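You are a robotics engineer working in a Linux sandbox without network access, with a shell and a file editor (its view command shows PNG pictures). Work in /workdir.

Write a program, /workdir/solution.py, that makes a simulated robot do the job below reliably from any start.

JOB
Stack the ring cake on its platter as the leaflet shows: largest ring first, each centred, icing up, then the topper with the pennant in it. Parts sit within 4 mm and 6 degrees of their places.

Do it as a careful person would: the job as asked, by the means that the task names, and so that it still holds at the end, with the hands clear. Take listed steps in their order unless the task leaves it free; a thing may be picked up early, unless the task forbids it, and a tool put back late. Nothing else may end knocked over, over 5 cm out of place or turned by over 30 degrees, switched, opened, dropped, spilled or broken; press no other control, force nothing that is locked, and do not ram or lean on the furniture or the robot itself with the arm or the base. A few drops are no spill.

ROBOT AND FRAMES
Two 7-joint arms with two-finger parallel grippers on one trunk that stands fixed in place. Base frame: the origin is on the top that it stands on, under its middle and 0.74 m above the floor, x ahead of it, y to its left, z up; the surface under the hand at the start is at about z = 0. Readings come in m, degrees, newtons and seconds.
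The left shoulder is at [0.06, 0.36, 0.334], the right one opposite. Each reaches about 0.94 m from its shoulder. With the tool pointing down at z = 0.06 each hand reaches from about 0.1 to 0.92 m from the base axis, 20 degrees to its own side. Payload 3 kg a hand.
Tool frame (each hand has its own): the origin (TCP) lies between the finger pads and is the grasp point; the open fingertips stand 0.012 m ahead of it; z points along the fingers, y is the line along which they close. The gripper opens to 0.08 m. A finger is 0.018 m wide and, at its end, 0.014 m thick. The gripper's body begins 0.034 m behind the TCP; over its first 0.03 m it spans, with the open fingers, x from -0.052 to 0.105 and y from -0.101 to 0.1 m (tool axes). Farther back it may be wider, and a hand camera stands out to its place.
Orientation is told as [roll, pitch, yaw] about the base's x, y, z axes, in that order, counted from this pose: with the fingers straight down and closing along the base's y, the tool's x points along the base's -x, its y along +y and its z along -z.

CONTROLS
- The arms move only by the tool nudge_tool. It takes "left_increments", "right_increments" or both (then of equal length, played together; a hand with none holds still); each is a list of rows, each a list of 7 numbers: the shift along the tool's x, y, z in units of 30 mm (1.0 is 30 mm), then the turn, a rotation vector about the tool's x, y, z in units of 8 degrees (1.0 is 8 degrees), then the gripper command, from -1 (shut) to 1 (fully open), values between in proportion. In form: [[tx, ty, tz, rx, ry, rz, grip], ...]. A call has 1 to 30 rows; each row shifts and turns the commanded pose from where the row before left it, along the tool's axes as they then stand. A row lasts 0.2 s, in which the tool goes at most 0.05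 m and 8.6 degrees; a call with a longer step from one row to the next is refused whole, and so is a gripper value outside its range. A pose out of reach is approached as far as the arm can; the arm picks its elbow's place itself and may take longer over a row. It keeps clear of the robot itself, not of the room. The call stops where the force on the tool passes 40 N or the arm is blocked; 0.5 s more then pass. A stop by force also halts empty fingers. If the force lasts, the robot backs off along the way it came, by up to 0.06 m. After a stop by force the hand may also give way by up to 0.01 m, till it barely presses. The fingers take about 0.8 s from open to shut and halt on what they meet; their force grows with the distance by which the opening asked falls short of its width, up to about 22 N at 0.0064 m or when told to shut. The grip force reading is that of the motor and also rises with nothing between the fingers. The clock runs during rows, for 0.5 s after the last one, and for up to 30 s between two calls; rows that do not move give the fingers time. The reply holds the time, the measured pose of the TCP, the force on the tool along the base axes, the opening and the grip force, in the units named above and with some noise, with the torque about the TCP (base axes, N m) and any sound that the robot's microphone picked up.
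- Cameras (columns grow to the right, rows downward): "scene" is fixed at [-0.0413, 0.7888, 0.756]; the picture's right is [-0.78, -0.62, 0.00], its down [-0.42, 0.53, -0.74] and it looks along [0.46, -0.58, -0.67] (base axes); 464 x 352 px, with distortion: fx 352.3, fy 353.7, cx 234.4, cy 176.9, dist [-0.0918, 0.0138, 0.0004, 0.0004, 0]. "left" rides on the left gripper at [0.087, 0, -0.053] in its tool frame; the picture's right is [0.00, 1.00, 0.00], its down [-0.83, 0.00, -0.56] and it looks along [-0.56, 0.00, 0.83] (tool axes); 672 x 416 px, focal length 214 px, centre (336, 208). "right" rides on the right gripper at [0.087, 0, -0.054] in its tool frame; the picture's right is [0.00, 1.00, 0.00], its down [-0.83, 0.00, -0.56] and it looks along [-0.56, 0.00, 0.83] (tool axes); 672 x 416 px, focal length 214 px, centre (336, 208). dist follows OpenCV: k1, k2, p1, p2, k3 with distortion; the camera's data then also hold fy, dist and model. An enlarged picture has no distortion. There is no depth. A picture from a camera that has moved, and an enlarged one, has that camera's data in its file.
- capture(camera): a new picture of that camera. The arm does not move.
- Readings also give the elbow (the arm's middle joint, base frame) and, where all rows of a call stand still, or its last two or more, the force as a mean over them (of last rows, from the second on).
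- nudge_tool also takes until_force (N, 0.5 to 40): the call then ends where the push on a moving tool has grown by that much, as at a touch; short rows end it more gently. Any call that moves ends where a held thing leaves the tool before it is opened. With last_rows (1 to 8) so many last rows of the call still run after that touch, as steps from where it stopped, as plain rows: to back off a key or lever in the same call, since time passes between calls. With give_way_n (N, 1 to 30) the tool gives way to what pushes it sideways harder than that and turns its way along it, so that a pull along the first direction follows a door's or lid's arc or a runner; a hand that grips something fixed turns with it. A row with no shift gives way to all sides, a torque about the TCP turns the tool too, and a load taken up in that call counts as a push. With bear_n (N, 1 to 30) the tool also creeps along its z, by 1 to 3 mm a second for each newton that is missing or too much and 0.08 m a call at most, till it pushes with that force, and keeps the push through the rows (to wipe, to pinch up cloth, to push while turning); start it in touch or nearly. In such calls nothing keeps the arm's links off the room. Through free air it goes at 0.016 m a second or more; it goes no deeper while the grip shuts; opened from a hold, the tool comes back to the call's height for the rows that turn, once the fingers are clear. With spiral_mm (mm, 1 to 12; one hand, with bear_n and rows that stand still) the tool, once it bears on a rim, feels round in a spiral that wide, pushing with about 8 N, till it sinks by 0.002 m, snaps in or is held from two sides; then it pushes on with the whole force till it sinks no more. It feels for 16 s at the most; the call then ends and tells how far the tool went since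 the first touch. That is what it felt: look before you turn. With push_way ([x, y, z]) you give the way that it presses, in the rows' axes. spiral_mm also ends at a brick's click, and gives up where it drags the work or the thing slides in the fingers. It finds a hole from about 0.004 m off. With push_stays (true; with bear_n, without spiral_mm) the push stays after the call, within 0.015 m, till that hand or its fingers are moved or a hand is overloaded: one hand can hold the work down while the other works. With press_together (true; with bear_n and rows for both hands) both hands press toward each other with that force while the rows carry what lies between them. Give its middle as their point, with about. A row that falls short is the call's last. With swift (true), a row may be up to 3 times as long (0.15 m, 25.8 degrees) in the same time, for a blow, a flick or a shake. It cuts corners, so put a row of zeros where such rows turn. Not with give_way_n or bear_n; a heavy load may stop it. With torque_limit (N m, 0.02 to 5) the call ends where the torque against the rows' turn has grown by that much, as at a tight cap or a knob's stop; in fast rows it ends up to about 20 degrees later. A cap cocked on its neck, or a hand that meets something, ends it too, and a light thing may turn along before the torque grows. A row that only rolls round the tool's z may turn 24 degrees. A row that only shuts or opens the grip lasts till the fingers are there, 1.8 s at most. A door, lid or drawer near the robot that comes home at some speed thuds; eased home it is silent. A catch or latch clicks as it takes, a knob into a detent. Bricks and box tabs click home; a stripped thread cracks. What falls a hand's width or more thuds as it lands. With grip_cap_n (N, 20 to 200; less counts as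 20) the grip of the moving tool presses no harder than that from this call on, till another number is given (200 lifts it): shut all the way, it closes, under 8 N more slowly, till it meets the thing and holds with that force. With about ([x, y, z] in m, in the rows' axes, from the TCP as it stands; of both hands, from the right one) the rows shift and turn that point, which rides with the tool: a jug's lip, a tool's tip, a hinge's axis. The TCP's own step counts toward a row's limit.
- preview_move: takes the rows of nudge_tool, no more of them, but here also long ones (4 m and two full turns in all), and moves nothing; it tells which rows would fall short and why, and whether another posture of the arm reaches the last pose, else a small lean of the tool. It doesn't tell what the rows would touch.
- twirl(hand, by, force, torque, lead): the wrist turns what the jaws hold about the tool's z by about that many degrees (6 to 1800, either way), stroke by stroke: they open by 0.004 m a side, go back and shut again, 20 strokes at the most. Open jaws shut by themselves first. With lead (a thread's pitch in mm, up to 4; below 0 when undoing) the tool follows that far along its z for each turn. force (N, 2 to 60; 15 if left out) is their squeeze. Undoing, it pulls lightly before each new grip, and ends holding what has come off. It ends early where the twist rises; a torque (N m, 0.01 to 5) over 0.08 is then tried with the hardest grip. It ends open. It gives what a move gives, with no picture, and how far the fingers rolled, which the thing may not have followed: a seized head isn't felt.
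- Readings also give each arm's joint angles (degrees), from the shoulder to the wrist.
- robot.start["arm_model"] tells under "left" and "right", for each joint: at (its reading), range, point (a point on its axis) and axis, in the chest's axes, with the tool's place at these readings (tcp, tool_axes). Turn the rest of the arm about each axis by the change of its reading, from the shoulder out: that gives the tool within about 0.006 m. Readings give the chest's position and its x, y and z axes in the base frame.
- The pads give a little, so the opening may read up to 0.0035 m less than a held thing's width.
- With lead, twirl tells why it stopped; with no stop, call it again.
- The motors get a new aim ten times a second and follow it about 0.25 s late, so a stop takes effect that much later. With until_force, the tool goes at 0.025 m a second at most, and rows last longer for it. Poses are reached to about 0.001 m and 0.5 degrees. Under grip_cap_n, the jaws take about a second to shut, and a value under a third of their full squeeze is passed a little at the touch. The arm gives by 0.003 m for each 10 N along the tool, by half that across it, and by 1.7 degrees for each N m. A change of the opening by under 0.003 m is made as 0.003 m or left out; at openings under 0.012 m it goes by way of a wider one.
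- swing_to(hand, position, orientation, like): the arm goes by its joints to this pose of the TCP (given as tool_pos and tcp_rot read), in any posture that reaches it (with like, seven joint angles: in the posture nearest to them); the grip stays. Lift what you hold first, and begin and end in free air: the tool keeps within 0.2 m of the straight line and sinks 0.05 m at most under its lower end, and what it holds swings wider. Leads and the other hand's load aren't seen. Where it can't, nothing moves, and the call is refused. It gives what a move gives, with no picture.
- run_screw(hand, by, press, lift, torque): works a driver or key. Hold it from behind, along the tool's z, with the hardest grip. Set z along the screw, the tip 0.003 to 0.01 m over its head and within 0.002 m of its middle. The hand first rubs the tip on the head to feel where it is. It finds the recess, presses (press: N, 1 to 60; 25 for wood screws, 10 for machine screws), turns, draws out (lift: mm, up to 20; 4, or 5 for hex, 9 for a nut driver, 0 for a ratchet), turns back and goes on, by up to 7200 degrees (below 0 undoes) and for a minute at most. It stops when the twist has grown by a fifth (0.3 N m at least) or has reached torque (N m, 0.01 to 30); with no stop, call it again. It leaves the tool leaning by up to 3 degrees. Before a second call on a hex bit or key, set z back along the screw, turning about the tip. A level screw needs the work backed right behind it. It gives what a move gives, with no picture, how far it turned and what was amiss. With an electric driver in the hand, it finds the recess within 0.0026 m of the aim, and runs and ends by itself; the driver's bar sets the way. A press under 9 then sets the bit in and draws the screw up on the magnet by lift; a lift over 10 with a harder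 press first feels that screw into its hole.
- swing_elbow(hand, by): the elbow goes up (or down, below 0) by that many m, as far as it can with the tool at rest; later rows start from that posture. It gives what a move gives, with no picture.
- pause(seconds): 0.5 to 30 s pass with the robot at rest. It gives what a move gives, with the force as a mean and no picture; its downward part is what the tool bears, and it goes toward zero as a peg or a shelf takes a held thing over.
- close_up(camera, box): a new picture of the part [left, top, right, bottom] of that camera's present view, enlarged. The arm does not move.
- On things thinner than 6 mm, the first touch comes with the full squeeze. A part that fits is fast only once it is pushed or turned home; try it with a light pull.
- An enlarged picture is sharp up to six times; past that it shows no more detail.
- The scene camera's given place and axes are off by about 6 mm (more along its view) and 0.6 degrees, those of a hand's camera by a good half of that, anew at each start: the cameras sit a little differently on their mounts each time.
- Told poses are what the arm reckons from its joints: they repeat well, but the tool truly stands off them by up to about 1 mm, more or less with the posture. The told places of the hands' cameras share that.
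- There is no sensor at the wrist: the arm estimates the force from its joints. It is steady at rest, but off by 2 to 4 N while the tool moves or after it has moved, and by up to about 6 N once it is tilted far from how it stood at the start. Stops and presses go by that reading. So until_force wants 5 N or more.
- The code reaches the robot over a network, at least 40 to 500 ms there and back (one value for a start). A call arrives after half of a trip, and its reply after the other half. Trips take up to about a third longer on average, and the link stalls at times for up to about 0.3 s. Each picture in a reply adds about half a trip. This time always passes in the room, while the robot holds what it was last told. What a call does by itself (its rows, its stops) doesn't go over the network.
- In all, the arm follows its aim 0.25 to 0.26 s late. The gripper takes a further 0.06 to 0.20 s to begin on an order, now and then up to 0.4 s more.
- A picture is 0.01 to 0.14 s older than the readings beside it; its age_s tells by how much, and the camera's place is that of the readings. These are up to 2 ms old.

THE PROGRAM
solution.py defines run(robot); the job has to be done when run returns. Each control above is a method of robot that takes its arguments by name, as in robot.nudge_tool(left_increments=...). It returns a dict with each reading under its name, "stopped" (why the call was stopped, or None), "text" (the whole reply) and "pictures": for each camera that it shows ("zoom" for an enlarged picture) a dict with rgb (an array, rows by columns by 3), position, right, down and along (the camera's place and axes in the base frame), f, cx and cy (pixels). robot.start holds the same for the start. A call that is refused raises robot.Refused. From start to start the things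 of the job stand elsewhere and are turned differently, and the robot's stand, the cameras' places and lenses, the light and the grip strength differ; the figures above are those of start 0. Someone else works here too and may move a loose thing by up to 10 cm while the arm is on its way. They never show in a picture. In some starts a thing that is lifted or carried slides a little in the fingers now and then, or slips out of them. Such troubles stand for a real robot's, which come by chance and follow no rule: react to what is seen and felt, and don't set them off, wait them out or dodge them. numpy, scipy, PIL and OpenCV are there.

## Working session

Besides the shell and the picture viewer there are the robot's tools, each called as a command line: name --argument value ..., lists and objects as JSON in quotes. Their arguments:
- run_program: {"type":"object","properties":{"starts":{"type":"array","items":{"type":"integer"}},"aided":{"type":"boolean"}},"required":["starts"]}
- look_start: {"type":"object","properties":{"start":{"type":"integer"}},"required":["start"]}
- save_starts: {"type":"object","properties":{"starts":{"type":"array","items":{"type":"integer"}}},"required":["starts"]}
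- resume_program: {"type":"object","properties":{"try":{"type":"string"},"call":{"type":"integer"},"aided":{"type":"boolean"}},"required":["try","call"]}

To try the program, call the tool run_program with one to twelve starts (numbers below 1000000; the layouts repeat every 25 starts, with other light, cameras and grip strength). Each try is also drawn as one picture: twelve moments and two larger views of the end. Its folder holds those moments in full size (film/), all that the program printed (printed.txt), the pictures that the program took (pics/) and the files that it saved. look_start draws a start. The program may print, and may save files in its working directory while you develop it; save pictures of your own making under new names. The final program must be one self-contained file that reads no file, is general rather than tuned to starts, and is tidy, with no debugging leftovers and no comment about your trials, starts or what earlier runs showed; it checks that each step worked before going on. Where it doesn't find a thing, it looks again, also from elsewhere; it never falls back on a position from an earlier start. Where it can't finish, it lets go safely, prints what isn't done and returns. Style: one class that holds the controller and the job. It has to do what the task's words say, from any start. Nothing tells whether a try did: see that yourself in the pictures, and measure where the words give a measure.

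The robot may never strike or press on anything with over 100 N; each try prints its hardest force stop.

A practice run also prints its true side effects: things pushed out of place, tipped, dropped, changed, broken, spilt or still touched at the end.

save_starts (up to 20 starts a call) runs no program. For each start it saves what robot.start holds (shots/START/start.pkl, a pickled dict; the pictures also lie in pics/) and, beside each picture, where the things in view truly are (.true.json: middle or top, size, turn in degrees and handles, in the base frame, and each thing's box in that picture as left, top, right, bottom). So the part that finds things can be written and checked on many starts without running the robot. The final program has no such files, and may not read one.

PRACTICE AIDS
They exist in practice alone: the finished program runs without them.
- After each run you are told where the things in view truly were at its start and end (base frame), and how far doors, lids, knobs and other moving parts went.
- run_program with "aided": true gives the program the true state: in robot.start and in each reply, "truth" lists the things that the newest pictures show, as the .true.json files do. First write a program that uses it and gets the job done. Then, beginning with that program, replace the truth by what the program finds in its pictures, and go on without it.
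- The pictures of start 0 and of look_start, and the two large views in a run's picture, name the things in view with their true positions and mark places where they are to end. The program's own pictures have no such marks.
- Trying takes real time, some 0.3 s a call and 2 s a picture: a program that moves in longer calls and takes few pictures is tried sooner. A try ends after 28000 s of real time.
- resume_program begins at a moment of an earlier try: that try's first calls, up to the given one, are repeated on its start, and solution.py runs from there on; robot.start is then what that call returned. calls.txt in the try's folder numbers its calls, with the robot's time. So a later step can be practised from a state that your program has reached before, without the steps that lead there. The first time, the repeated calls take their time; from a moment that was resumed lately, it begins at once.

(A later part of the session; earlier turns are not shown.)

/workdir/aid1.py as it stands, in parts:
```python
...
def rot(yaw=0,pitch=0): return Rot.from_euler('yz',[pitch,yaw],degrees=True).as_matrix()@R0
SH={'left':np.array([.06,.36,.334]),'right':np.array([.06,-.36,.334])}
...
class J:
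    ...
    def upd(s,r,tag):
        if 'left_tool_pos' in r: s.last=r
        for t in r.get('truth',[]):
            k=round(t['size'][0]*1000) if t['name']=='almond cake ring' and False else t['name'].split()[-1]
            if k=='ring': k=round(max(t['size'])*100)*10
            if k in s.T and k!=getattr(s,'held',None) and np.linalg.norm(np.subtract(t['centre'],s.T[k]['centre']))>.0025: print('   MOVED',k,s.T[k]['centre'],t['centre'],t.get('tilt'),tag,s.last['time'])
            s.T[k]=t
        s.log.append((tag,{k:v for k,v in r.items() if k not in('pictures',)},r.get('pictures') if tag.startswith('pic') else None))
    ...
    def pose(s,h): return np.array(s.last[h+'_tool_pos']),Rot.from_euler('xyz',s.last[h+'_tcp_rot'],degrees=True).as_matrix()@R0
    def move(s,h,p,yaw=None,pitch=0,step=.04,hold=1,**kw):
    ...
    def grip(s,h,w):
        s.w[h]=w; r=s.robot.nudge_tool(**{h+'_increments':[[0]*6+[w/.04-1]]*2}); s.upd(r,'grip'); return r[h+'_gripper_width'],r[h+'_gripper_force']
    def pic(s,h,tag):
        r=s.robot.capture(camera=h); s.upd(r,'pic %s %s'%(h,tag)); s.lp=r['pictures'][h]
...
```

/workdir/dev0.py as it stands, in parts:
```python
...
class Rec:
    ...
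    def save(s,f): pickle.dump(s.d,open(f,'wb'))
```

View /workdir/start0/pics/000_scene.png

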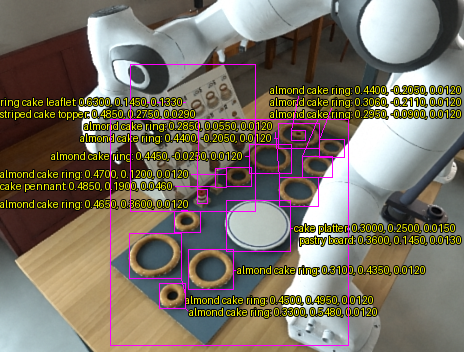

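```bash
cd /workdir; cat meas.py dev0.py vw.py mont.py; ls runs; ls runs/006_start0; python3 -c "
import pickle
L=pickle.load(open('runs/006_start0/log.pkl','rb'))
print([ (i,t) for i,(t,r,p) in enumerate(L) if p][:120])
print(L[0][1]['truth'][0])
print(L[0][1]['arm_model'])
"
```

```text
import pickle,numpy as np,cv2
from scipy.spatial.transform import Rotation as Rot
from scipy.optimize import least_squares
from scipy.ndimage import map_coordinates
d=pickle.load(open('d0.pkl','rb'))
rings={.15:(.44,-.205),.14:(.445,-.025),.13:(.45,.495),.12:(.285,.055),.11:(.31,.435),.10:(.295,-.09),.08:(.47,.12),.07:(.465,.36),.06:(.33,.548),.05:(.44,-.205)}
def cam(p,m):
    A=np.array([p['right'],p['down'],p['along']]); A=Rot.from_matrix(A).as_matrix()
    return p['position']+A.T@m[:3], Rot.from_rotvec(m[3:]).as_matrix()@A
def proj(p,m,P):
    o,A=cam(p,m); q=(P-o)@A.T
    return np.stack([p['cx']+p['f']*q[...,0]/q[...,2],p['cy']+p['f']*q[...,1]/q[...,2]],-1)
def contour(o,c,D,a,b,th,sg):
    er=np.stack([np.cos(th),np.sin(th),0*th],-1); C=o-c; Rc=D/2-a
    A=(Rc-er@C)/a; B=-C[2]/b
    ph=np.arctan2(B,A)+sg*np.arccos(-1/np.hypot(A,B))
    P=c+(Rc+a*np.cos(ph))[:,None]*er+np.outer(b*np.sin(ph),[0,0,1])
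    n=(np.cos(ph)/a)[:,None]*er+np.outer(np.sin(ph)/b,[0,0,1])
    return P,n/np.linalg.norm(n,axis=1)[:,None]
def edges(p,m,c,D,a,b,rng):
    im=p['rgb'].astype(float); s=im[...,0]-im[...,2]; ch=s/(im.sum(2)+30)
    out=[]
    for sg in (1,-1):
        th=np.linspace(0,2*np.pi,90,endpoint=False)
        P,n=contour(cam(p,m)[0],c,D,a,b,th,sg); u=proj(p,m,P); nn=proj(p,m,P+1e-4*n)-u
        T=np.stack([-np.sin(th),np.cos(th),0*th],-1); t=proj(p,m,P+1e-4*T)-u; t/=np.linalg.norm(t,axis=1)[:,None]
        nn-=t*(nn*t).sum(1)[:,None]; nn/=np.linalg.norm(nn,axis=1)[:,None]
        ts=np.arange(-rng,rng+.01,.25); S=u[:,None]+ts[None,:,None]*nn[:,None]
        pr=map_coordinates(ch,[S[...,1]-OFF,S[...,0]-OFF],order=1,cval=np.nan)
        pl=map_coordinates(s,[S[...,1]-OFF,S[...,0]-OFF],order=1,cval=np.nan)
        for i in range(len(th)):
            v=pr[i]
            if np.isnan(v).any() or v[:4].mean()<.2 or v[-4:].mean()>-.03: continue
            v=pl[i]; g=-np.gradient(v); k=np.argmax(g); w=np.clip(g-g[k]*.4,0,None); tt=(w*ts).sum()/w.sum()
            out.append((th[i],sg,*(u[i]+tt*nn[i]),*nn[i]))
    return np.array(out).reshape(-1,6)
OFF=.5
keys=['s0','s1','s2','s3','s4','s5','s6','low','hi','plat']
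x=np.array([0,0,0,0,0,0,.009,.0067,.0117,0])
if __name__=='__main__':
  for it,rng in enumerate([9,5,4,4]):
    obs=[]
    for k in keys:
        for D,xy in rings.items():
            c=np.array([*xy,x[8]]); o,A=cam(d[k],x[:6])
            if (c-o)@A[2]<D: continue
            e=edges(d[k],x[:6],c,D+x[9],x[6],x[7],rng)
            if len(e)>10: obs.append((k,D,e))
    def res(x,sp=False):
        r=[]
        for k,D,e in obs:
            P,_=contour(cam(d[k],x[:6])[0],np.array([*rings[D],x[8]]),D+x[9],x[6],x[7],e[:,0],e[:,1])
            r.append(((proj(d[k],x[:6],P)-e[:,2:4])*e[:,4:]).sum(1))
        return r if sp else np.concatenate(r)
    s=least_squares(res,x,loss='soft_l1',f_scale=.4,x_scale=1e-3); x=s.x
    print(np.round(x*1000,2),np.median(np.abs(res(x))),len(res(x)))
  for k in keys: print(k,' '.join('%d:%.2f'%(D*1000,np.median(np.abs(r))) for (kk,D,e),r in zip(obs,res(x,1)) if kk==k))
  np.save('m0.npy',x)

  W=np.full((1000,1500,3),255,np.uint8)
  cols=[(0,0,255),(0,160,0),(255,0,0),(0,160,200),(200,0,200),(200,160,0),(0,0,0),(128,128,128),(0,80,128),(128,0,0)]
  for (k,D,e),r in zip(obs,res(x,1)):
    o=cam(d[k],x[:6])[0]; P,n=contour(o,np.array([*rings[D],x[8]]),D+x[9],x[6],x[7],e[:,0],e[:,1])
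    u=proj(d[k],x[:6],P); sc=((proj(d[k],x[:6],P+1e-3*n)-u)*e[:,4:]).sum(1); mm=-r/sc
    er=np.stack([np.cos(e[:,0]),np.sin(e[:,0]),0*e[:,0]],-1); ph=np.degrees(np.arctan2(n[:,2],(n*er).sum(1)))%360
    i=list(rings).index(D); x0,y0=(i%2)*750,(i//2)*140+70
    cv2.line(W,(x0,y0),(x0+720,y0),(200,200,200)); cv2.putText(W,str(D),(x0,y0-40),0,.5,(0,0,0))
    for t,v,p_,nr in zip(np.degrees(e[:,0]),mm,ph,(n*er).sum(1)):
        cv2.circle(W,(int(x0+2*t),int(y0-v*40*np.sign(nr))),2 if nr>0 else 1,cols[keys.index(k)],-1)
        cv2.circle(W,(int(4*p_),int(850-v*60)),1,cols[keys.index(k)],-1)
  cv2.line(W,(0,850),(1440,850),(0,0,0))
  for a_ in range(0,361,45): cv2.line(W,(4*a_,790),(4*a_,910),(200,200,200))
  cv2.imwrite('m0.png',W)
import numpy as np, pickle
from scipy.spatial.transform import Rotation as Rot
R0=np.diag([-1.,1,-1])
def rot(r=0,p=0,y=0): return Rot.from_euler('xyz',[r,p,y],degrees=True).as_matrix()@R0
class C:
    def __init__(s,robot):
        s.robot=robot; s.last=robot.start; s.grip={'left':1.,'right':1.}; s.n=0
        s.cmd={h:s.pose(h) for h in ('left','right')}
    def pose(s,h): return np.array(s.last[h+'_tool_pos']),rot(*s.last[h+'_tcp_rot'])
    def rows(s,h,p,R=None,step=0.04,hold=0):
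        p0,Ra=s.pose(h); p=np.array(p,float)
        if R is None: R=Ra
        rv=Rot.from_matrix(Ra.T@R).as_rotvec()
        n=int(max(1,np.ceil(np.linalg.norm(p-p0)/step),np.ceil(np.degrees(np.linalg.norm(rv))/8)))
        rows=[]
        for i in range(n):
            Ri=Ra@Rot.from_rotvec(rv*i/n).as_matrix()
            rows.append([*(Ri.T@(p-p0)/n/0.03),*(np.degrees(rv)/n/8),s.grip[h]])
        rows+=[[0]*6+[s.grip[h]]]*hold
        return [[float(v) for v in r] for r in rows]
    def show(s,h,tag=''):
        l=s.last
        print(tag,l[h+'_tool_pos'],l[h+'_tcp_rot'],'F',l[h+'_wrist_force'],'w',l[h+'_gripper_width'],l[h+'_gripper_force'],l['stopped'],l['time'])
    def move(s,h,p,R=None,step=0.04,hold=0,q=False,**kw):
        s.last=s.robot.nudge_tool(**{h+'_increments':s.rows(h,p,R,step,hold)},**kw)
        if not q: s.show(h,'move %s'%np.round(p,4))
    def setw(s,h,w,n=1,**kw):
        s.grip[h]=w/0.04-1
        s.last=s.robot.nudge_tool(**{h+'_increments':[[0]*6+[s.grip[h]]]*n},**kw); s.show(h,'grip %.4f'%w)
    def pause(s,h,t=0.5):
        s.last=s.robot.pause(seconds=t); s.show(h,'pause')
def proj(pic,P):
    d=np.array(P)-pic['position']; z=d@pic['along']
    return np.array([pic['cx']+pic['f']*(d@pic['right'])/z, pic['cy']+pic['f']*(d@pic['down'])/z])
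class Rec:
    def __init__(s,robot): s.robot=robot; s.d={}
    def cap(s,name,h):
        r=s.robot.capture(camera=h); s.d[name]=r['pictures'][h]; s.d[name]['truth']=r.get('truth'); s.lastp=r['pictures'][h]; return r
    def zoom(s,name,h,P,k=6):
        u,v=proj(s.lastp,P); w,hh=336/k,208/k
        r=s.robot.close_up(camera=h,box=[float(u-w),float(v-hh),float(u+w),float(v+hh)]); s.d[name]=r['pictures']['zoom']; print(name,r['text'],s.d[name]['f'])
    def save(s,f): pickle.dump(s.d,open(f,'wb'))
import pickle,sys,numpy as np
from PIL import Image
d=pickle.load(open(sys.argv[1],'rb')); cols=int(sys.argv[2]); sc=float(sys.argv[3]); ks=sys.argv[4:]
ims=[Image.fromarray(d[k]['rgb']) for k in ks]
ims=[i.resize((int(i.width*sc),int(i.height*sc)),Image.LANCZOS).rotate(180) for i in ims]
w=max(i.width for i in ims);h=max(i.height for i in ims)
W=Image.new('RGB',(w*cols,h*((len(ims)+cols-1)//cols)))
for k,i in enumerate(ims): W.paste(i,(w*(k%cols),h*(k//cols)))
W.save('m0.png')
import sys
from PIL import Image
# usage: mont.py out cols scale [r] files...
out,cols,sc=sys.argv[1],int(sys.argv[2]),float(sys.argv[3]); fs=sys.argv[4:]
rot=False
if fs[0]=='r': rot=True; fs=fs[1:]
ims=[Image.open(f).convert('RGB') for f in fs]
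ims=[i.resize((int(i.width*sc),int(i.height*sc)),Image.LANCZOS) for i in ims]
if rot: ims=[i.rotate(180) for i in ims]
w=max(i.width for i in ims);h=max(i.height for i in ims)
W=Image.new('RGB',(w*cols,h*((len(ims)+cols-1)//cols)))
for k,i in enumerate(ims): W.paste(i,(w*(k%cols),h*(k//cols)))
W.save(out)
003_start0
004_start0
005_start0
006_start0
007_start0
007_start1
007_start2
calls.txt
film
film.png
log.pkl
pics
printed.txt
solution.py
[(4, 'pic left survey'), (6, 'pic left survey'), (9, 'pic left survey'), (13, 'pic right survey'), (15, 'pic right survey'), (18, 'pic right survey'), (21, 'pic right look 150'), (26, 'pic right lift 150'), (30, 'pic right over 150'), (35, 'pic right placed 150'), (38, 'pic right look 140'), (43, 'pic right lift 140'), (47, 'pic right over 140'), (52, 'pic right placed 140'), (54, 'pic right look 140'), (59, 'pic right lift 140'), (63, 'pic right over 140'), (68, 'pic right placed 140'), (70, 'pic right look 140'), (75, 'pic right lift 140'), (79, 'pic right over 140'), (84, 'pic right placed 140'), (89, 'pic left look 130'), (94, 'pic left lift 130'), (97, 'pic left lost 130'), (100, 'pic left lost2 130'), (101, 'pic scene lost'), (106, 'pic right look 130'), (112, 'pic right lift 130'), (115, 'pic right lost 130'), (118, 'pic right lost2 130'), (119, 'pic scene lost'), (122, 'pic right look 130'), (127, 'pic right lift 130'), (130, 'pic right lost 130'), (133, 'pic right lost2 130'), (134, 'pic scene lost'), (137, 'pic right look 130'), (142, 'pic right lift 130'), (145, 'pic right lost 130'), (148, 'pic right lost2 130'), (149, 'pic scene lost'), (153, 'pic right look 120'), (158, 'pic right lift 120'), (162, 'pic right over 120'), (167, 'pic right placed 120'), (172, 'pic left look 110'), (177, 'pic left lift 110'), (180, 'pic left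 lost 110'), (183, 'pic left lost2 110'), (184, 'pic scene lost'), (188, 'pic left look 110'), (193, 'pic left lift 110'), (197, 'pic left over 110'), (202, 'pic left placed 110'), (206, 'pic right look 110'), (211, 'pic right lift 110'), (215, 'pic right over 110'), (220, 'pic right placed 110'), (222, 'pic right look 110'), (227, 'pic right lift 110'), (231, 'pic right over 110'), (236, 'pic right placed 110'), (239, 'pic right look 100'), (244, 'pic right lift 100'), (247, 'pic right lost 100'), (250, 'pic right lost2 100'), (251, 'pic scene lost'), (255, 'pic right look 100'), (260, 'pic right lift 100'), (263, 'pic right lost 100'), (266, 'pic right lost2 100'), (267, 'pic scene lost'), (271, 'pic right look 100'), (276, 'pic right lift 100'), (279, 'pic right lost 100'), (282, 'pic right lost2 100'), (283, 'pic scene lost'), (287, 'pic right look 100'), (292, 'pic right lift 100'), (295, 'pic right lost 100'), (298, 'pic right lost2 100'), (299, 'pic scene lost'), (303, 'pic right look 90'), (308, 'pic right lift 90'), (312, 'pic right over 90'), (317, 'pic right placed 90'), (320, 'pic right look 80'), (325, 'pic right lift 80'), (329, 'pic right over 80'), (334, 'pic right placed 80'), (339, 'pic left look 70'), (344, 'pic left lift 70'), (349, 'pic left over 70'), (354, 'pic left placed 70'), (357, 'pic left look 60'), (364, 'pic left lift 60'), (367, 'pic left lost 60'), (370, 'pic left lost2 60'), (371, 'pic scene lost'), (375, 'pic left look 60'), (381, 'pic left lift 60'), (384, 'pic left lost 60'), (387, 'pic left lost2 60'), (388, 'pic scene lost'), (392, 'pic left look 60'), (397, 'pic left lift 60'), (402, 'pic left over 60'), (409, 'pic left placed 60'), (413, 'pic left look 60'), (418, 'pic left lift 60'), (423, 'pic left over 60'), (430, 'pic left placed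 60'), (435, 'pic right look 50'), (440, 'pic right lift 50'), (445, 'pic right over 50'), (452, 'pic right placed 50'), (457, 'pic right look 50'), (463, 'pic right lift 50'), (467, 'pic right over 50')]
{'name': 'almond cake ring', 'centre': [0.44, -0.205, 0.012], 'size': [0.15, 0.15, 0.013], 'yaw': -90.0, 'tilt': 0, 'foot_top_z': [0.005, 0.018]}
{'left': {'at': [-11.54, -14.99, 0.3, 139.32, 0.09, 55.69, -11.3], 'range': [[-164.0, 164.0], [-99.0, 99.0], [-164.0, 164.0], [6.0, 174.0], [-164.0, 164.0], [-33.0, 179.0], [-209.0, 119.0]], 'point': [[0.06, 0.36, 0.0], [0.06, 0.36, 0.0], [-0.0201, 0.3437, 0.3053], [0.0581, 0.3592, 0.3266], [0.4147, 0.4303, 0.1782], [0.4147, 0.4303, 0.1782], [0.501, 0.4476, 0.0712]], 'axis': [[0.0, 0.0, -1.0], [-0.2, 0.9798, 0.0], [0.2534, 0.0517, -0.966], [-0.1952, 0.9808, 0.0013], [-0.8098, -0.1619, 0.564], [-0.196, 0.9806, 0.0], [0.0003, 0.0, 1.0]], 'slides': [False, False, False, False, False, False, False], 'tcp': [0.5009, 0.4476, -0.0288], 'tool_axes': [[-1.0, -0.0001, 0.0003], [-0.0001, 1.0, 0.0], [-0.0003, 0.0, -1.0]]}, 'right': {'at': [26.59, 16.97, 5.39, 95.28, -1.89, 67.88, 32.41], 'range': [[-164.0, 164.0], [-99.0, 99.0], [-164.0, 164.0], [6.0, 174.0], [-164.0, 164.0], [-33.0, 179.0], [-209.0, 119.0]], 'point': [[0.06, -0.36, 0.0], [0.06, -0.36, 0.0], [0.1425, -0.3187, 0.3023], [0.2093, -0.2766, 0.2783], [0.5371, -0.0715, 0.2097], [0.5371, -0.0715, 0.2097], [0.6115, -0.0246, 0.1026]], 'axis': [[0.0, 0.0, 1.0], [-0.4477, 0.8942, 0.0], [0.261, 0.1307, 0.9565], [-0.526, 0.85, 0.0274], [0.7819, 0.4961, -0.3775], [-0.5368, 0.8437, -0.0031], [0.0008, -0.0032, -1.0]], 'slides': [False, False, False, False, False, False, False], 'tcp': [0.6115, -0.0249, 0.0026], 'tool_axes': [[-1.0, -0.0009, -0.0008], [-0.0009, 1.0, -0.0032], [0.0008, -0.0032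, -1.0]]}}
```

```bash
cd /workdir; python3 -c "
import pickle,numpy as np
from PIL import Image
L=pickle.load(open('runs/006_start0/log.pkl','rb'))
ids=[4,6,9,13,15,18,21,26,30,35,43,47]
ims=[Image.fromarray(list(L[i][2].values())[0]['rgb']).rotate(180) for i in ids]
W=Image.new('RGB',(672*3,416*4))
for k,i in enumerate(ims): W.paste(i,(672*(k%3),416*(k//3)))
W.save('m0.png')
"; head -30 runs/006_start0/printed.txt | cut -c1-220
```

```text
ring 150 right 30 1 clear 0.0119 [ 0.44  -0.205  0.012] 0 36.5
   grip (0.0158, 5.7)
   in hand [ -0.1 -67.    9. ] 1 0.015 3.9
   SLID 150 [  0.1 -66.6   9.7] -> [ -0.1 -65.8  15. ] tilt 6 at [0.2681 0.308  0.0799] [0.301, 0.251, 0.065] 51.7 w 0.0148 4.3
   SLID 150 [  0.1 -66.2  13.5] -> [  0.5 -65.9  10.6] tilt 2 at [0.2672 0.3071 0.0451] [0.3, 0.25, 0.034] 55.3 w 0.0144 3.3
   placed [ 0.  0. 17.] 0 [0.025, 0.038]
ring 140 right 50 1 clear 0.0253 [ 0.445 -0.025  0.012] 0 57.9
   MOVED 140 [0.445, -0.025, 0.012] [0.448, -0.021, 0.012] 0 grip 65.8
   grip (0.0135, 2.5)
   in hand [ -4.8 -60.9  13.2] 4 0.0135 3.4
   SLID 140 [ -4.8 -60.9  13.2] -> [ -4.4 -60.3  19.4] tilt 9 at [0.3971 0.0145 0.0804] [0.446, -0.021, 0.061] 68.2 w 0.0139 3.4
   SLID 140 [ -4.4 -60.3  19.4] -> [ -4.6 -58.8  25.4] tilt 13 at [0.2511 0.2854 0.0793] [0.299, 0.251, 0.054] 71.2 w 0.0135 2.7
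   SLID 140 [ -4.5 -58.7  26.1] -> [ -4.8 -58.4  23.2] tilt 11 at [0.2522 0.2839 0.0761] [0.3, 0.25, 0.053] 73.5 w 0.0131 2.3
   SLID 140 [ -4.8 -58.4  23.2] -> [ -4.6 -60.3  18.8] tilt 5 at [0.252  0.2844 0.0678] [0.301, 0.249, 0.049] 74.9 w 0.0127 1.4
   MOVED 150 [0.299, 0.251, 0.032] [0.302, 0.25, 0.032] 0 grip 76.3
   MOVED 140 [0.301, 0.249, 0.049] [0.294, 0.254, 0.045] 0 grip 76.3
   placed [-6.  4. 30.] 0 [0.038, 0.051]
ring 140 right 130 1 clear 0.0083 [0.294 0.254 0.045] 0 77.9
   MOVED 140 [0.294, 0.254, 0.045] [0.296, 0.251, 0.045] 0 grip 85.3
   grip (0.0152, 3.6)
   in hand [  3.6 -60.9  11.5] 3 0.015 2.9
   SLID 140 [  3.6 -60.9  11.5] -> [  2.6 -60.9  14.5] tilt 5 at [0.2465 0.2141 0.0797] [0.295, 0.251, 0.065] 87.5 w 0.015 2.5
   SLID 140 [  2.6 -60.9  14.5] -> [  4.4 -58.2  24.9] tilt 14 at [0.2517 0.2126 0.0796] [0.299, 0.247, 0.055] 88.6 w 0.0152 3.4
   SLID 140 [  4.1 -57.9  26.6] -> [  2.8 -59.4  23.9] tilt 12 at [0.2528 0.216  0.0762] [0.3, 0.252, 0.052] 90.8 w 0.0144 1.8
   ! right [0.2527 0.214  0.0683] 130 err [ 0.     -0.0001 -0.0002] 92.2 stopped in row 4 (right hand): the held thing left the tool; the commanded pose is now the measured one |  ['stopped in row 4 (right hand): the hel
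   SLID 140 [  2.8 -59.4  23.9] -> [  3.1 -60.1  19.3] tilt 6 at [0.2527 0.2139 0.0681] [0.301, 0.25, 0.049] 92.2 w 0.0143 1.3
   MOVED 140 [0.301, 0.25, 0.049] [0.297, 0.249, 0.045] 0 grip 93.4
   placed [-3. -1. 30.] 0 [0.038, 0.051]
ring 140 right 30 1 clear 0.0079 [0.297 0.249 0.045] 0 94.8
   grip (0.0158, 4.7)
```

View /workdir/m0.png

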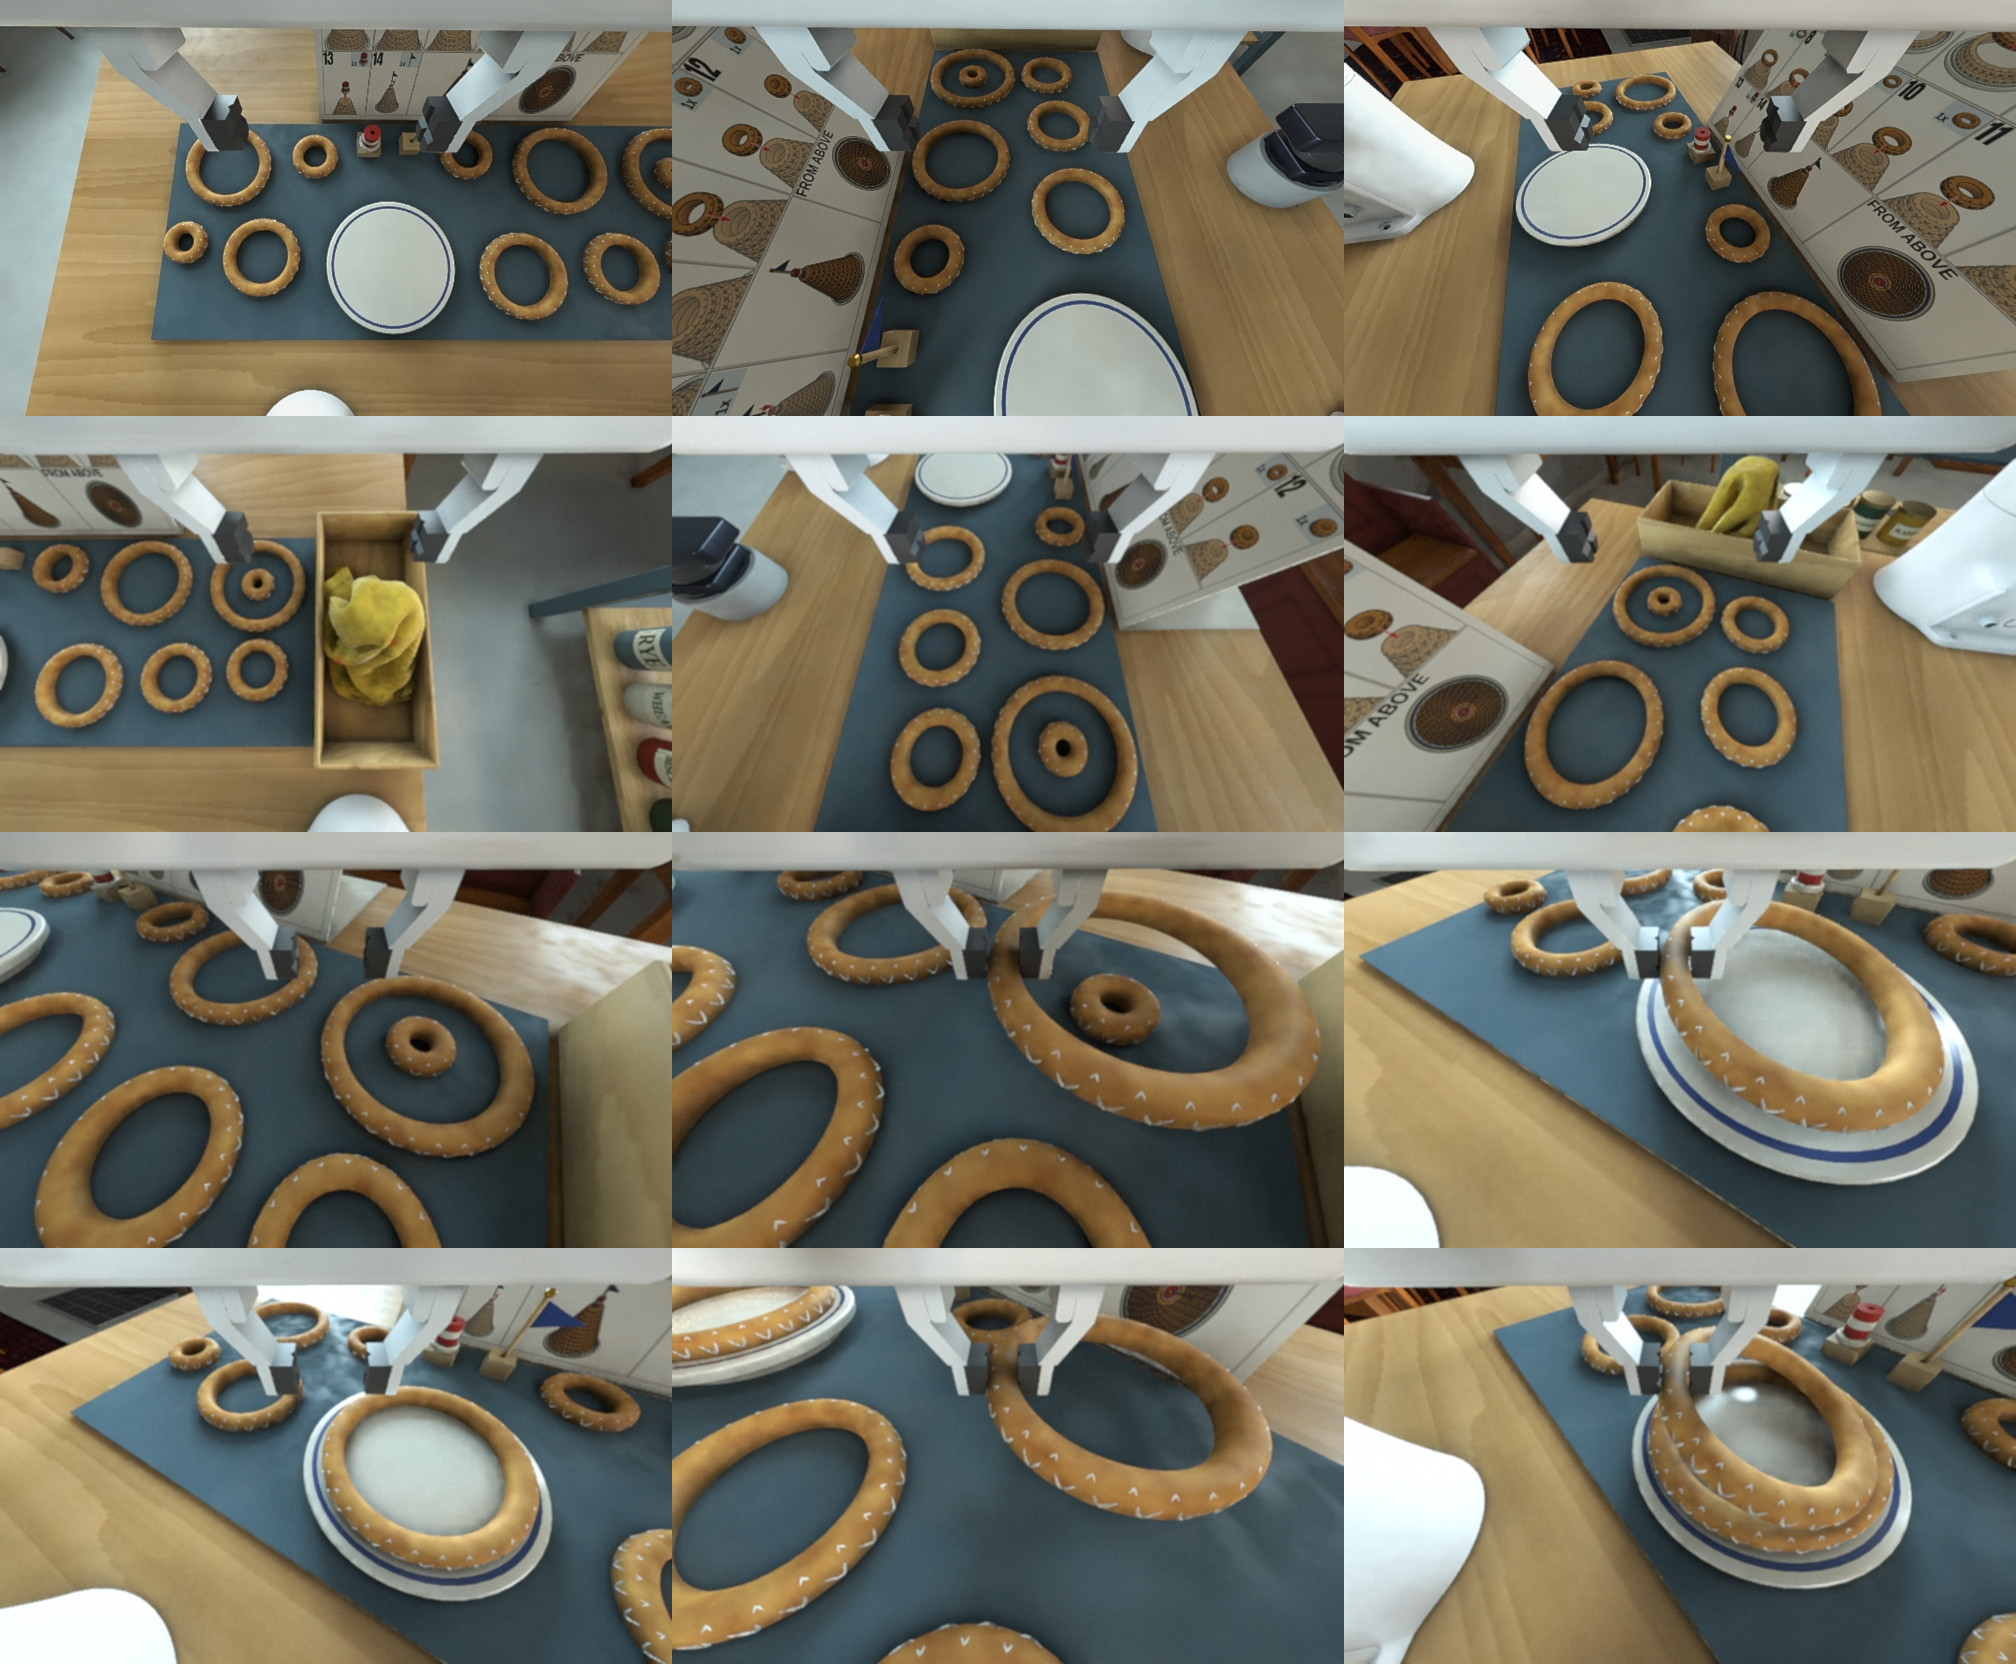

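```bash
cd /workdir; cat > solution.py <<'EOF'
import sys; sys.path.insert(0,'/workdir')
from aid1 import *
def raw(s,h,rows,**kw):
    r=s.robot.nudge_tool(**{h+'_increments':[[float(v) for v in x] for x in rows]},**kw); s.upd(r,'raw'); return r
def gr(s,h,ws):
    t=s.last['time']; r=raw(s,h,[[0]*6+[w/40-1] for w in ws]); s.w[h]=ws[-1]/1000
    return (ws[-1],round(r[h+'_gripper_width']*1000,1),r[h+'_gripper_force'],round(r['time']-t,1))
def trial(s,h,D,yaw,sg,seq,wall=True):
    c=s.c(D); arm=D/2000-.0082 if wall else 0; wo=.030 if wall else min(.08,D/1000+.016)
    p=np.r_[c[:2],.0185]+sg*arm*rot(yaw)[:,1]; s.w[h]=wo
    if np.linalg.norm(s.pose(h)[0]-p)>.06: s.move(h,p+.06*UP,yaw,hold=0)
    s.move(h,p+.018*UP,yaw,hold=0); s.move(h,p,hold=0); z=s.pose(h)[0][2]
    out=[gr(s,h,ws) for ws in seq]; s.held=D; s.rel=None
    for q in(p+.03*UP,p+.03*UP+[0,.06,0],p+.03*UP):
        r=s.move(h,q,step=.03,hold=1); out.append((r[h+'_gripper_force'],s.rel[0].round(1).tolist(),s.rel[1]))
    s.move(h,p+.001*UP,step=.015,hold=0)
    s.held=None; s.grip(h,wo); s.move(h,p+.02*UP,hold=0)
    print('T',D,yaw,'z',z,out)
def run(robot):
    s=J(robot); x=robot.start['left_tool_pos'][0]
    if abs(x-.501)<.001:
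        h='right'; s.move(h,[.3,.25,.27],90) if False else None
        s.move('left',[.36,.62,.38]); s.move(h,[.3,.25,.27],90); p0=s.pose(h)[0]
        def show(t): print(t,((s.pose(h)[0]-p0)*1000).round(1),s.last[h+'_tcp_rot'],s.last[h+'_wrist_force'])
        show('base')
        for i in range(6): raw(s,h,[[.01,0,0,0,0,0,1]]); show('x+.3')
        for i in range(4): raw(s,h,[[0,.01,0,0,0,0,1]]); show('y+.3')
        for i in range(3): raw(s,h,[[-.01,0,.05,0,0,0,1]]); show('x-.3 z1.5')
        for i in range(3): raw(s,h,[[0,-.01,.05,0,0,0,1]]); show('y-.3 z1.5')
        for d in([.01,0],[-.01,0],[0,.01],[0,-.01],[0,0]): raw(s,h,[[*d,-.15,0,0,0,1],[0,0,.075,0,0,0,1],[0,0,.075,0,0,0,1]]); show('updown %s'%d)
        raw(s,h,[[0,0,0,0,0,0,1]]*3); show('still')
        for i in range(2): raw(s,h,[[0,0,.1,0,0,0,1]]*3,until_force=5); show('guard 9')
    elif abs(x-.4609)<.001:
        s.move('right',[.42,-.1,.3])
        for yaw in(0,8,16): trial(s,'right',150,yaw,1,[[19,16,13,13],[10,10]])
        trial(s,'right',150,24,1,[[19,18,17,16,15,14,13,12,11,11]])
        trial(s,'right',50,24,1,[[52,49,46,46],[43,43]],False); s.pic('right','after')
    else:
        h='left'; s.move('right',[.36,-.62,.38]); s.move('left',[.42,.36,.3])
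        trial(s,h,70,0,1,[[72,69,66,66],[63,63]],False); s.pic(h,'after')
        pl=s.c('platter'); u=(pl-SH[h])*[1,1,0]; u/=np.linalg.norm(u); az=np.degrees(np.arctan2(u[1],u[0]))
        s.move(h,[.42,.36,.16])
        for r,z in((.36,.12),(.321,.09),(.321,.065),(.321,.12),(.31,.12),(.4,.2)):
            s.move(h,[*(SH[h]+r*u)[:2],z],az+90); print(r,z,s.last['left_joint angles'],s.last['left_elbow'])
EOF
python3 - <<'EOF'
import json
for k in range(3):
    import pickle; print(pickle.load(open(f'/workdir/shots/{k}/start.pkl','rb'))['left_tool_pos'])
EOF
```

```text
[0.501, 0.4476, 0.3049]
[0.4609, 0.3865, 0.3147]
[0.5561, 0.3782, 0.2799]
```

run_program --starts '[0,1,2]' --aided true

```text
start 0: the program ran to its end; ended at 28 s after 26 calls; force stops 0; side effects: none; picture: runs/008_start0/film.png
truly, at the start (base frame, m): almond cake ring middle [0.44, -0.205, 0.012], turned -90.0 degrees; almond cake ring middle [0.445, -0.025, 0.012], turned -90.0 degrees; almond cake ring middle [0.45, 0.495, 0.012], turned -90.0 degrees; almond cake ring middle [0.285, 0.055, 0.012], turned -90.0 degrees; almond cake ring middle [0.31, 0.435, 0.012], turned -90.0 degrees; almond cake ring middle [0.295, -0.09, 0.012], turned -90.0 degrees; almond cake ring middle [0.306, -0.211, 0.012], turned 1.0 degrees; almond cake ring middle [0.47, 0.12, 0.012], turned -90.0 degrees; almond cake ring middle [0.465, 0.36, 0.012], turned -90.0 degrees; almond cake ring middle [0.33, 0.548, 0.012], turned -90.0 degrees; almond cake ring middle [0.44, -0.205, 0.012], turned -90.0 degrees; striped cake topper middle [0.485, 0.275, 0.029], turned -90.0 degrees; cake pennant middle [0.485, 0.19, 0.046], turned -90.0 degrees; ring cake leaflet middle [0.63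, 0.145, 0.133], turned -90.0 degrees; cake platter middle [0.3, 0.25, 0.015], turned -90.0 degrees; pastry board middle [0.36, 0.145, 0.013], turned -90.0 degrees
truly, at the end (base frame, m): almond cake ring middle [0.44, -0.205, 0.012], turned -90.0 degrees; almond cake ring middle [0.445, -0.025, 0.012], turned -90.0 degrees; almond cake ring middle [0.45, 0.495, 0.012], turned -90.0 degrees; almond cake ring middle [0.285, 0.055, 0.012], turned -90.0 degrees; almond cake ring middle [0.31, 0.435, 0.012], turned -90.0 degrees; almond cake ring middle [0.295, -0.09, 0.012], turned -90.0 degrees; almond cake ring middle [0.306, -0.211, 0.012], turned 1.0 degrees; almond cake ring middle [0.47, 0.12, 0.012], turned -90.0 degrees; almond cake ring middle [0.465, 0.36, 0.012], turned -90.0 degrees; almond cake ring middle [0.33, 0.548, 0.012], turned -90.0 degrees; striped cake topper middle [0.485, 0.275, 0.029], turned -90.0 degrees; cake pennant middle [0.485, 0.19, 0.046], turned -90.0 degrees; cake platter middle [0.3, 0.25, 0.015], turned -90.0 degrees; pastry board middle [0.36, 0.145, 0.013], turned -90.0 degrees; ring cake leaflet middle [0.63, 0.145, 0.133], turned -90.0 degrees
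base [0. 0. 0.] [-0.2, 0.3, 89.9] [1.3, 0.8, 0.3]
x+.3 [ 0.   0.  -0.1] [-0.2, 0.2, 89.8] [1.3, 0.7, 0.5]
x+.3 [ 0.1  0.  -0.1] [-0.2, 0.2, 89.8] [1.4, 0.7, 0.4]
x+.3 [ 0.  -1.2  0.7] [-0.2, 0.2, 89.8] [1.2, 1.8, -1.2]
x+.3 [-0.2 -1.2  0.6] [-0.2, 0.2, 89.8] [1.1, 1.9, -1.2]
x+.3 [-0.2 -1.1  0.6] [-0.2, 0.2, 89.8] [1.2, 1.9, -1.3]
x+.3 [ 0.2 -1.7  0.5] [-0.2, 0.2, 89.8] [-0.2, -1.1, -1.3]
y+.3 [ 0.  -1.6  0.4] [-0.2, 0.2, 89.8] [-0.1, -1.2, -1.3]
y+.3 [-0.6 -2.2  0.1] [-0.2, 0.2, 89.8] [1.0, 0.0, -0.8]
y+.3 [-0.6 -2.2  0.1] [-0.2, 0.2, 89.8] [1.0, 0.1, -0.9]
y+.3 [-0.6 -2.2  0.1] [-0.2, 0.2, 89.8] [1.0, 0.0, -0.9]
x-.3 z1.5 [-1.  -1.6 -1.4] [-0.2, 0.2, 89.8] [-1.4, 0.6, 0.2]
x-.3 z1.5 [-0.8 -1.6 -2.4] [-0.2, 0.2, 89.8] [-1.6, 1.2, -0.1]
x-.3 z1.5 [-1.3 -1.3 -4.2] [-0.2, 0.2, 89.8] [-0.5, 0.6, -0.3]
y-.3 z1.5 [-1.1 -1.1 -5.7] [-0.2, 0.2, 89.8] [-0.6, 0.5, -0.1]
y-.3 z1.5 [-1.  -1.2 -6.9] [-0.2, 0.2, 89.8] [-0.6, 0.4, -0.7]
y-.3 z1.5 [ 0.1 -1.1 -8.5] [-0.2, 0.2, 89.8] [1.0, 0.3, 0.0]
updown [0.01, 0] [-0.3 -0.7 -8.6] [-0.2, 0.2, 89.8] [-0.4, 0.6, 0.4]
updown [-0.01, 0] [-0.3 -0.8 -8.2] [-0.2, 0.2, 89.8] [0.6, -0.1, 0.3]
updown [0, 0.01] [-0.4 -0.8 -8.4] [-0.2, 0.2, 89.8] [0.1, 0.0, -0.6]
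updown [0, -0.01] [-0.3 -0.9 -8.6] [-0.2, 0.2, 89.8] [1.7, 0.1, 0.9]
updown [0, 0] [-0.3 -1.1 -8.1] [-0.2, 0.2, 89.8] [1.7, 1.1, 0.5]
still [-0.3 -1.1 -8.1] [-0.2, 0.2, 89.8] [1.7, 1.1, 0.7]
guard 9 [ -0.5  -0.9 -17.5] [-0.2, 0.2, 89.8] [-0.6, -0.3, 1.7]
guard 9 [ -0.5  -1.2 -26.3] [-0.2, 0.2, 89.8] [-0.7, 0.8, 0.0]

start 1: the program ran to its end; ended at 69 s after 54 calls; force stops 4, the hardest at 40 N; side effects: cake ring broken; picture: runs/008_start1/film.png
truly, at the start (base frame, m): almond cake ring middle [0.44, -0.205, 0.012], turned -90.0 degrees; almond cake ring middle [0.445, -0.025, 0.012], turned -90.0 degrees; almond cake ring middle [0.45, 0.495, 0.012], turned -90.0 degrees; almond cake ring middle [0.285, 0.055, 0.012], turned -90.0 degrees; almond cake ring middle [0.31, 0.435, 0.012], turned -90.0 degrees; almond cake ring middle [0.295, -0.09, 0.012], turned -90.0 degrees; almond cake ring middle [0.274, -0.222, 0.012], turned 20.0 degrees; almond cake ring middle [0.47, 0.12, 0.012], turned -90.0 degrees; almond cake ring middle [0.446, 0.347, 0.012], turned -2.0 degrees; almond cake ring middle [0.33, 0.548, 0.012], turned -90.0 degrees; almond cake ring middle [0.44, -0.205, 0.012], turned -90.0 degrees; striped cake topper middle [0.485, 0.275, 0.029], turned -90.0 degrees; cake pennant middle [0.485, 0.19, 0.046], turned -90.0 degrees; ring cake leaflet middle [0.63, 0.145, 0.133], turned -90.0 degrees; cake platter middle [0.3, 0.25, 0.015], turned -90.0 degrees; pastry board middle [0.36, 0.145, 0.013], turned -90.0 degrees
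truly, at the end (base frame, m): almond cake ring middle [0.447, -0.14, 0.017], turned -82.0 degrees; almond cake ring middle [0.445, -0.024, 0.012], turned -90.0 degrees; almond cake ring middle [0.45, 0.495, 0.012], turned -90.0 degrees; almond cake ring middle [0.285, 0.055, 0.012], turned -90.0 degrees; almond cake ring middle [0.31, 0.435, 0.012], turned -90.0 degrees; almond cake ring middle [0.295, -0.09, 0.012], turned -90.0 degrees; almond cake ring middle [0.274, -0.222, 0.012], turned 20.0 degrees; almond cake ring middle [0.47, 0.12, 0.012], turned -90.0 degrees; almond cake ring middle [0.446, 0.347, 0.012], turned -2.0 degrees; almond cake ring middle [0.33, 0.548, 0.012], turned -90.0 degrees; almond cake ring middle [0.443, -0.22, 0.012], turned -91.0 degrees; striped cake topper middle [0.485, 0.275, 0.029], turned -90.0 degrees; cake pennant middle [0.485, 0.19, 0.046], turned -90.0 degrees; yellow t-shirt middle [0.356, -0.375, 0.045], its own corners (two of the hem, then the upper outer ends) [[0.354, -0.438, 0.007], [0.351, -0.386, 0.006], [0.452, -0.319, 0.006], [0.273, -0.424, 0.006]], the middle of its top edge [0.38, -0.322, 0.021], 16% lying open; washing trug middle [0.36, -0.377, 0.035], turned -90.0 degrees; cake platter middle [0.3, 0.25, 0.015], turned -90.0 degrees
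] 53.1 w 0.0112 0.0
   ! right [ 0.4128 -0.077   0.0385] 24 err [0.0004 0.0001 0.0001] 55.2 None |  ['stops so far: 2, the hardest at 40 N']
T 150 24 z 0.0298 [(11, 9.9, 25.1, 3.2), (21.5, [-3.5, -64.1, 5.7], 2), (0.1, [19.0, -117.6, 32.0], 8), (0.1, [-4.9, -62.0, 31.8], 8)]
   MOVED 150 [0.443, -0.132, 0.017] [0.447, -0.14, 0.017] 8 move 56.7
   ! right [ 0.443  -0.22    0.0785] 24 err [-0.0003 -0.0013  0.0001] 56.7 None |  ['stops so far: 2, the hardest at 40 N']
   ! right [ 0.443  -0.22    0.0365] 24 err [-0.0006  0.0008 -0.0003] 57.8 None |  ['stops so far: 2, the hardest at 40 N']
   ! right [ 0.443  -0.22    0.0185] 24 err [-0.0006  0.0004  0.0164] 58.8 stopped in row 1 (right hand): the force on the tool passed its limit at 40 N (the readings are from after the stop); the commanded pose is now the measured one |  ['stops so far: 3, the hardest at 40 N\nstopped in row 1 (right hand): the force on the tool passed its limit at 40 N (the readings are from after the stop); the commanded pose is now the measured one']
   ! right [ 0.443  -0.22    0.0485] 24 err [ 0.0001 -0.0002  0.    ] 62.6 None |  ['stops so far: 3, the hardest at 40 N']
   ! right [ 0.443  -0.16    0.0485] 24 err [ 0.0005 -0.0002  0.    ] 64.1 None |  ['stops so far: 3, the hardest at 40 N']
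   SLID 50 [ 0.   0.4 36.5] -> [ 24.7 -54.5  36.4] tilt 0 at [ 0.4435 -0.1602  0.0485] [0.443, -0.22, 0.012] 64.1 w 0.0431 0.1
   ! right [ 0.443  -0.22    0.0485] 24 err [-0.0008  0.0001  0.    ] 65.4 None |  ['stops so far: 3, the hardest at 40 N']
   SLID 50 [ 24.7 -54.5  36.4] -> [-0.6 -0.5 36.5] tilt 0 at [ 0.4422 -0.2199  0.0485] [0.443, -0.22, 0.012] 65.4 w 0.0431 0.0
   ! right [ 0.443  -0.22    0.0195] 24 err [-0.0001 -0.0009  0.0158] 66.5 stopped in row 2 (right hand): the force on the tool passed its limit at 40 N (the readings are from after the stop); the commanded pose is now the measured one |  ['stops so far: 4, the hardest at 40 N\nstopped in row 2 (right hand): the force on the tool passed its limit at 40 N (the readings are from after the stop); the commanded pose is now the measured one']
   SLID 50 [-0.6 -0.5 36.5] -> [-0.4  0.8 23.3] tilt 0 at [ 0.4429 -0.2209  0.0353] [0.443, -0.22, 0.012] 66.5 w 0.0431 0.1
   ! right [ 0.443  -0.22    0.0385] 24 err [0.0001 0.0003 0.0002] 68.9 None |  ['stops so far: 4, the hardest at 40 N']
T 50 24 z 0.0349 [(46, 46.2, 0.0, 1.6), (43, 43.1, 0.0, 1.1), (0.1, [0.0, 0.4, 36.5], 0), (0.1, [24.7, -54.5, 36.4], 0), (0.0, [-0.6, -0.5, 36.5], 0)]

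start 2: the program ran to its end; ended at 32 s after 21 calls; force stops 0; side effects: none; picture: runs/008_start2/film.png
truly, at the start (base frame, m): almond cake ring middle [0.44, -0.205, 0.012], turned -90.0 degrees; almond cake ring middle [0.445, -0.025, 0.012], turned -90.0 degrees; almond cake ring middle [0.45, 0.495, 0.012], turned -90.0 degrees; almond cake ring middle [0.285, 0.055, 0.012], turned -90.0 degrees; almond cake ring middle [0.31, 0.435, 0.012], turned -90.0 degrees; almond cake ring middle [0.295, -0.09, 0.012], turned -90.0 degrees; almond cake ring middle [0.29, -0.225, 0.012], turned -90.0 degrees; almond cake ring middle [0.47, 0.12, 0.012], turned -90.0 degrees; almond cake ring middle [0.448, 0.346, 0.012], turned 7.0 degrees; almond cake ring middle [0.33, 0.548, 0.012], turned -90.0 degrees; almond cake ring middle [0.44, -0.205, 0.012], turned -90.0 degrees; striped cake topper middle [0.485, 0.275, 0.029], turned -90.0 degrees; cake pennant middle [0.485, 0.19, 0.046], turned -90.0 degrees; ring cake leaflet middle [0.63, 0.145, 0.133], turned -90.0 degrees; cake platter middle [0.3, 0.25, 0.015], turned -90.0 degrees; pastry board middle [0.36, 0.145, 0.013], turned -90.0 degrees
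truly, at the end (base frame, m): almond cake ring middle [0.44, -0.205, 0.012], turned -90.0 degrees; almond cake ring middle [0.445, -0.025, 0.012], turned -90.0 degrees; almond cake ring middle [0.45, 0.495, 0.012], turned -90.0 degrees; almond cake ring middle [0.285, 0.055, 0.012], turned -90.0 degrees; almond cake ring middle [0.31, 0.435, 0.012], turned -90.0 degrees; almond cake ring middle [0.295, -0.09, 0.012], turned -90.0 degrees; almond cake ring middle [0.29, -0.225, 0.012], turned -90.0 degrees; almond cake ring middle [0.47, 0.12, 0.012], turned -90.0 degrees; almond cake ring middle [0.448, 0.345, 0.012], turned 7.0 degrees; almond cake ring middle [0.33, 0.548, 0.012], turned -90.0 degrees; almond cake ring middle [0.44, -0.205, 0.012], turned -90.0 degrees; striped cake topper middle [0.485, 0.275, 0.029], turned -90.0 degrees; cake pennant middle [0.485, 0.19, 0.046], turned -90.0 degrees; pastry board middle [0.36, 0.145, 0.013], turned -90.0 degrees; cake platter middle [0.3, 0.25, 0.015], turned -90.0 degrees; ring cake leaflet middle [0.63, 0.145, 0.133], turned -90.0 degrees
T 70 0 z 0.0186 [(66, 65.7, 1.0, 1.7), (63, 63.3, 1.9, 1.4), (1.6, [-0.6, -0.2, 6.8], 0), (2.2, [-0.4, -0.1, 7.4], 0), (2.2, [0.1, 0.0, 6.7], 0)]
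0.36 0.12 [1.9, -5.1, 24.3, 163.8, 5.6, 20.6, 85.9] [0.1062, 0.3239, 0.6548]
0.321 0.09 [1.8, -2.9, 24.4, 169.6, 5.7, 13.4, 86.1] [0.118, 0.3238, 0.653]
0.321 0.065 [0.6, 4.5, 20.1, 169.0, -13.5, 6.7, 99.5] [0.1609, 0.3311, 0.6431]
0.321 0.12 [1.5, -11.1, 27.4, 169.9, 15.1, 20.8, 79.3] [0.07, 0.3219, 0.6582]
0.31 0.12 [2.6, -13.1, 27.3, 171.9, 16.5, 20.5, 79.2] [0.0579, 0.3219, 0.658]
0.4 0.2 [-1.2, -14.2, 27.1, 154.8, 10.4, 38.2, 82.5] [0.0551, 0.3219, 0.6581]
```

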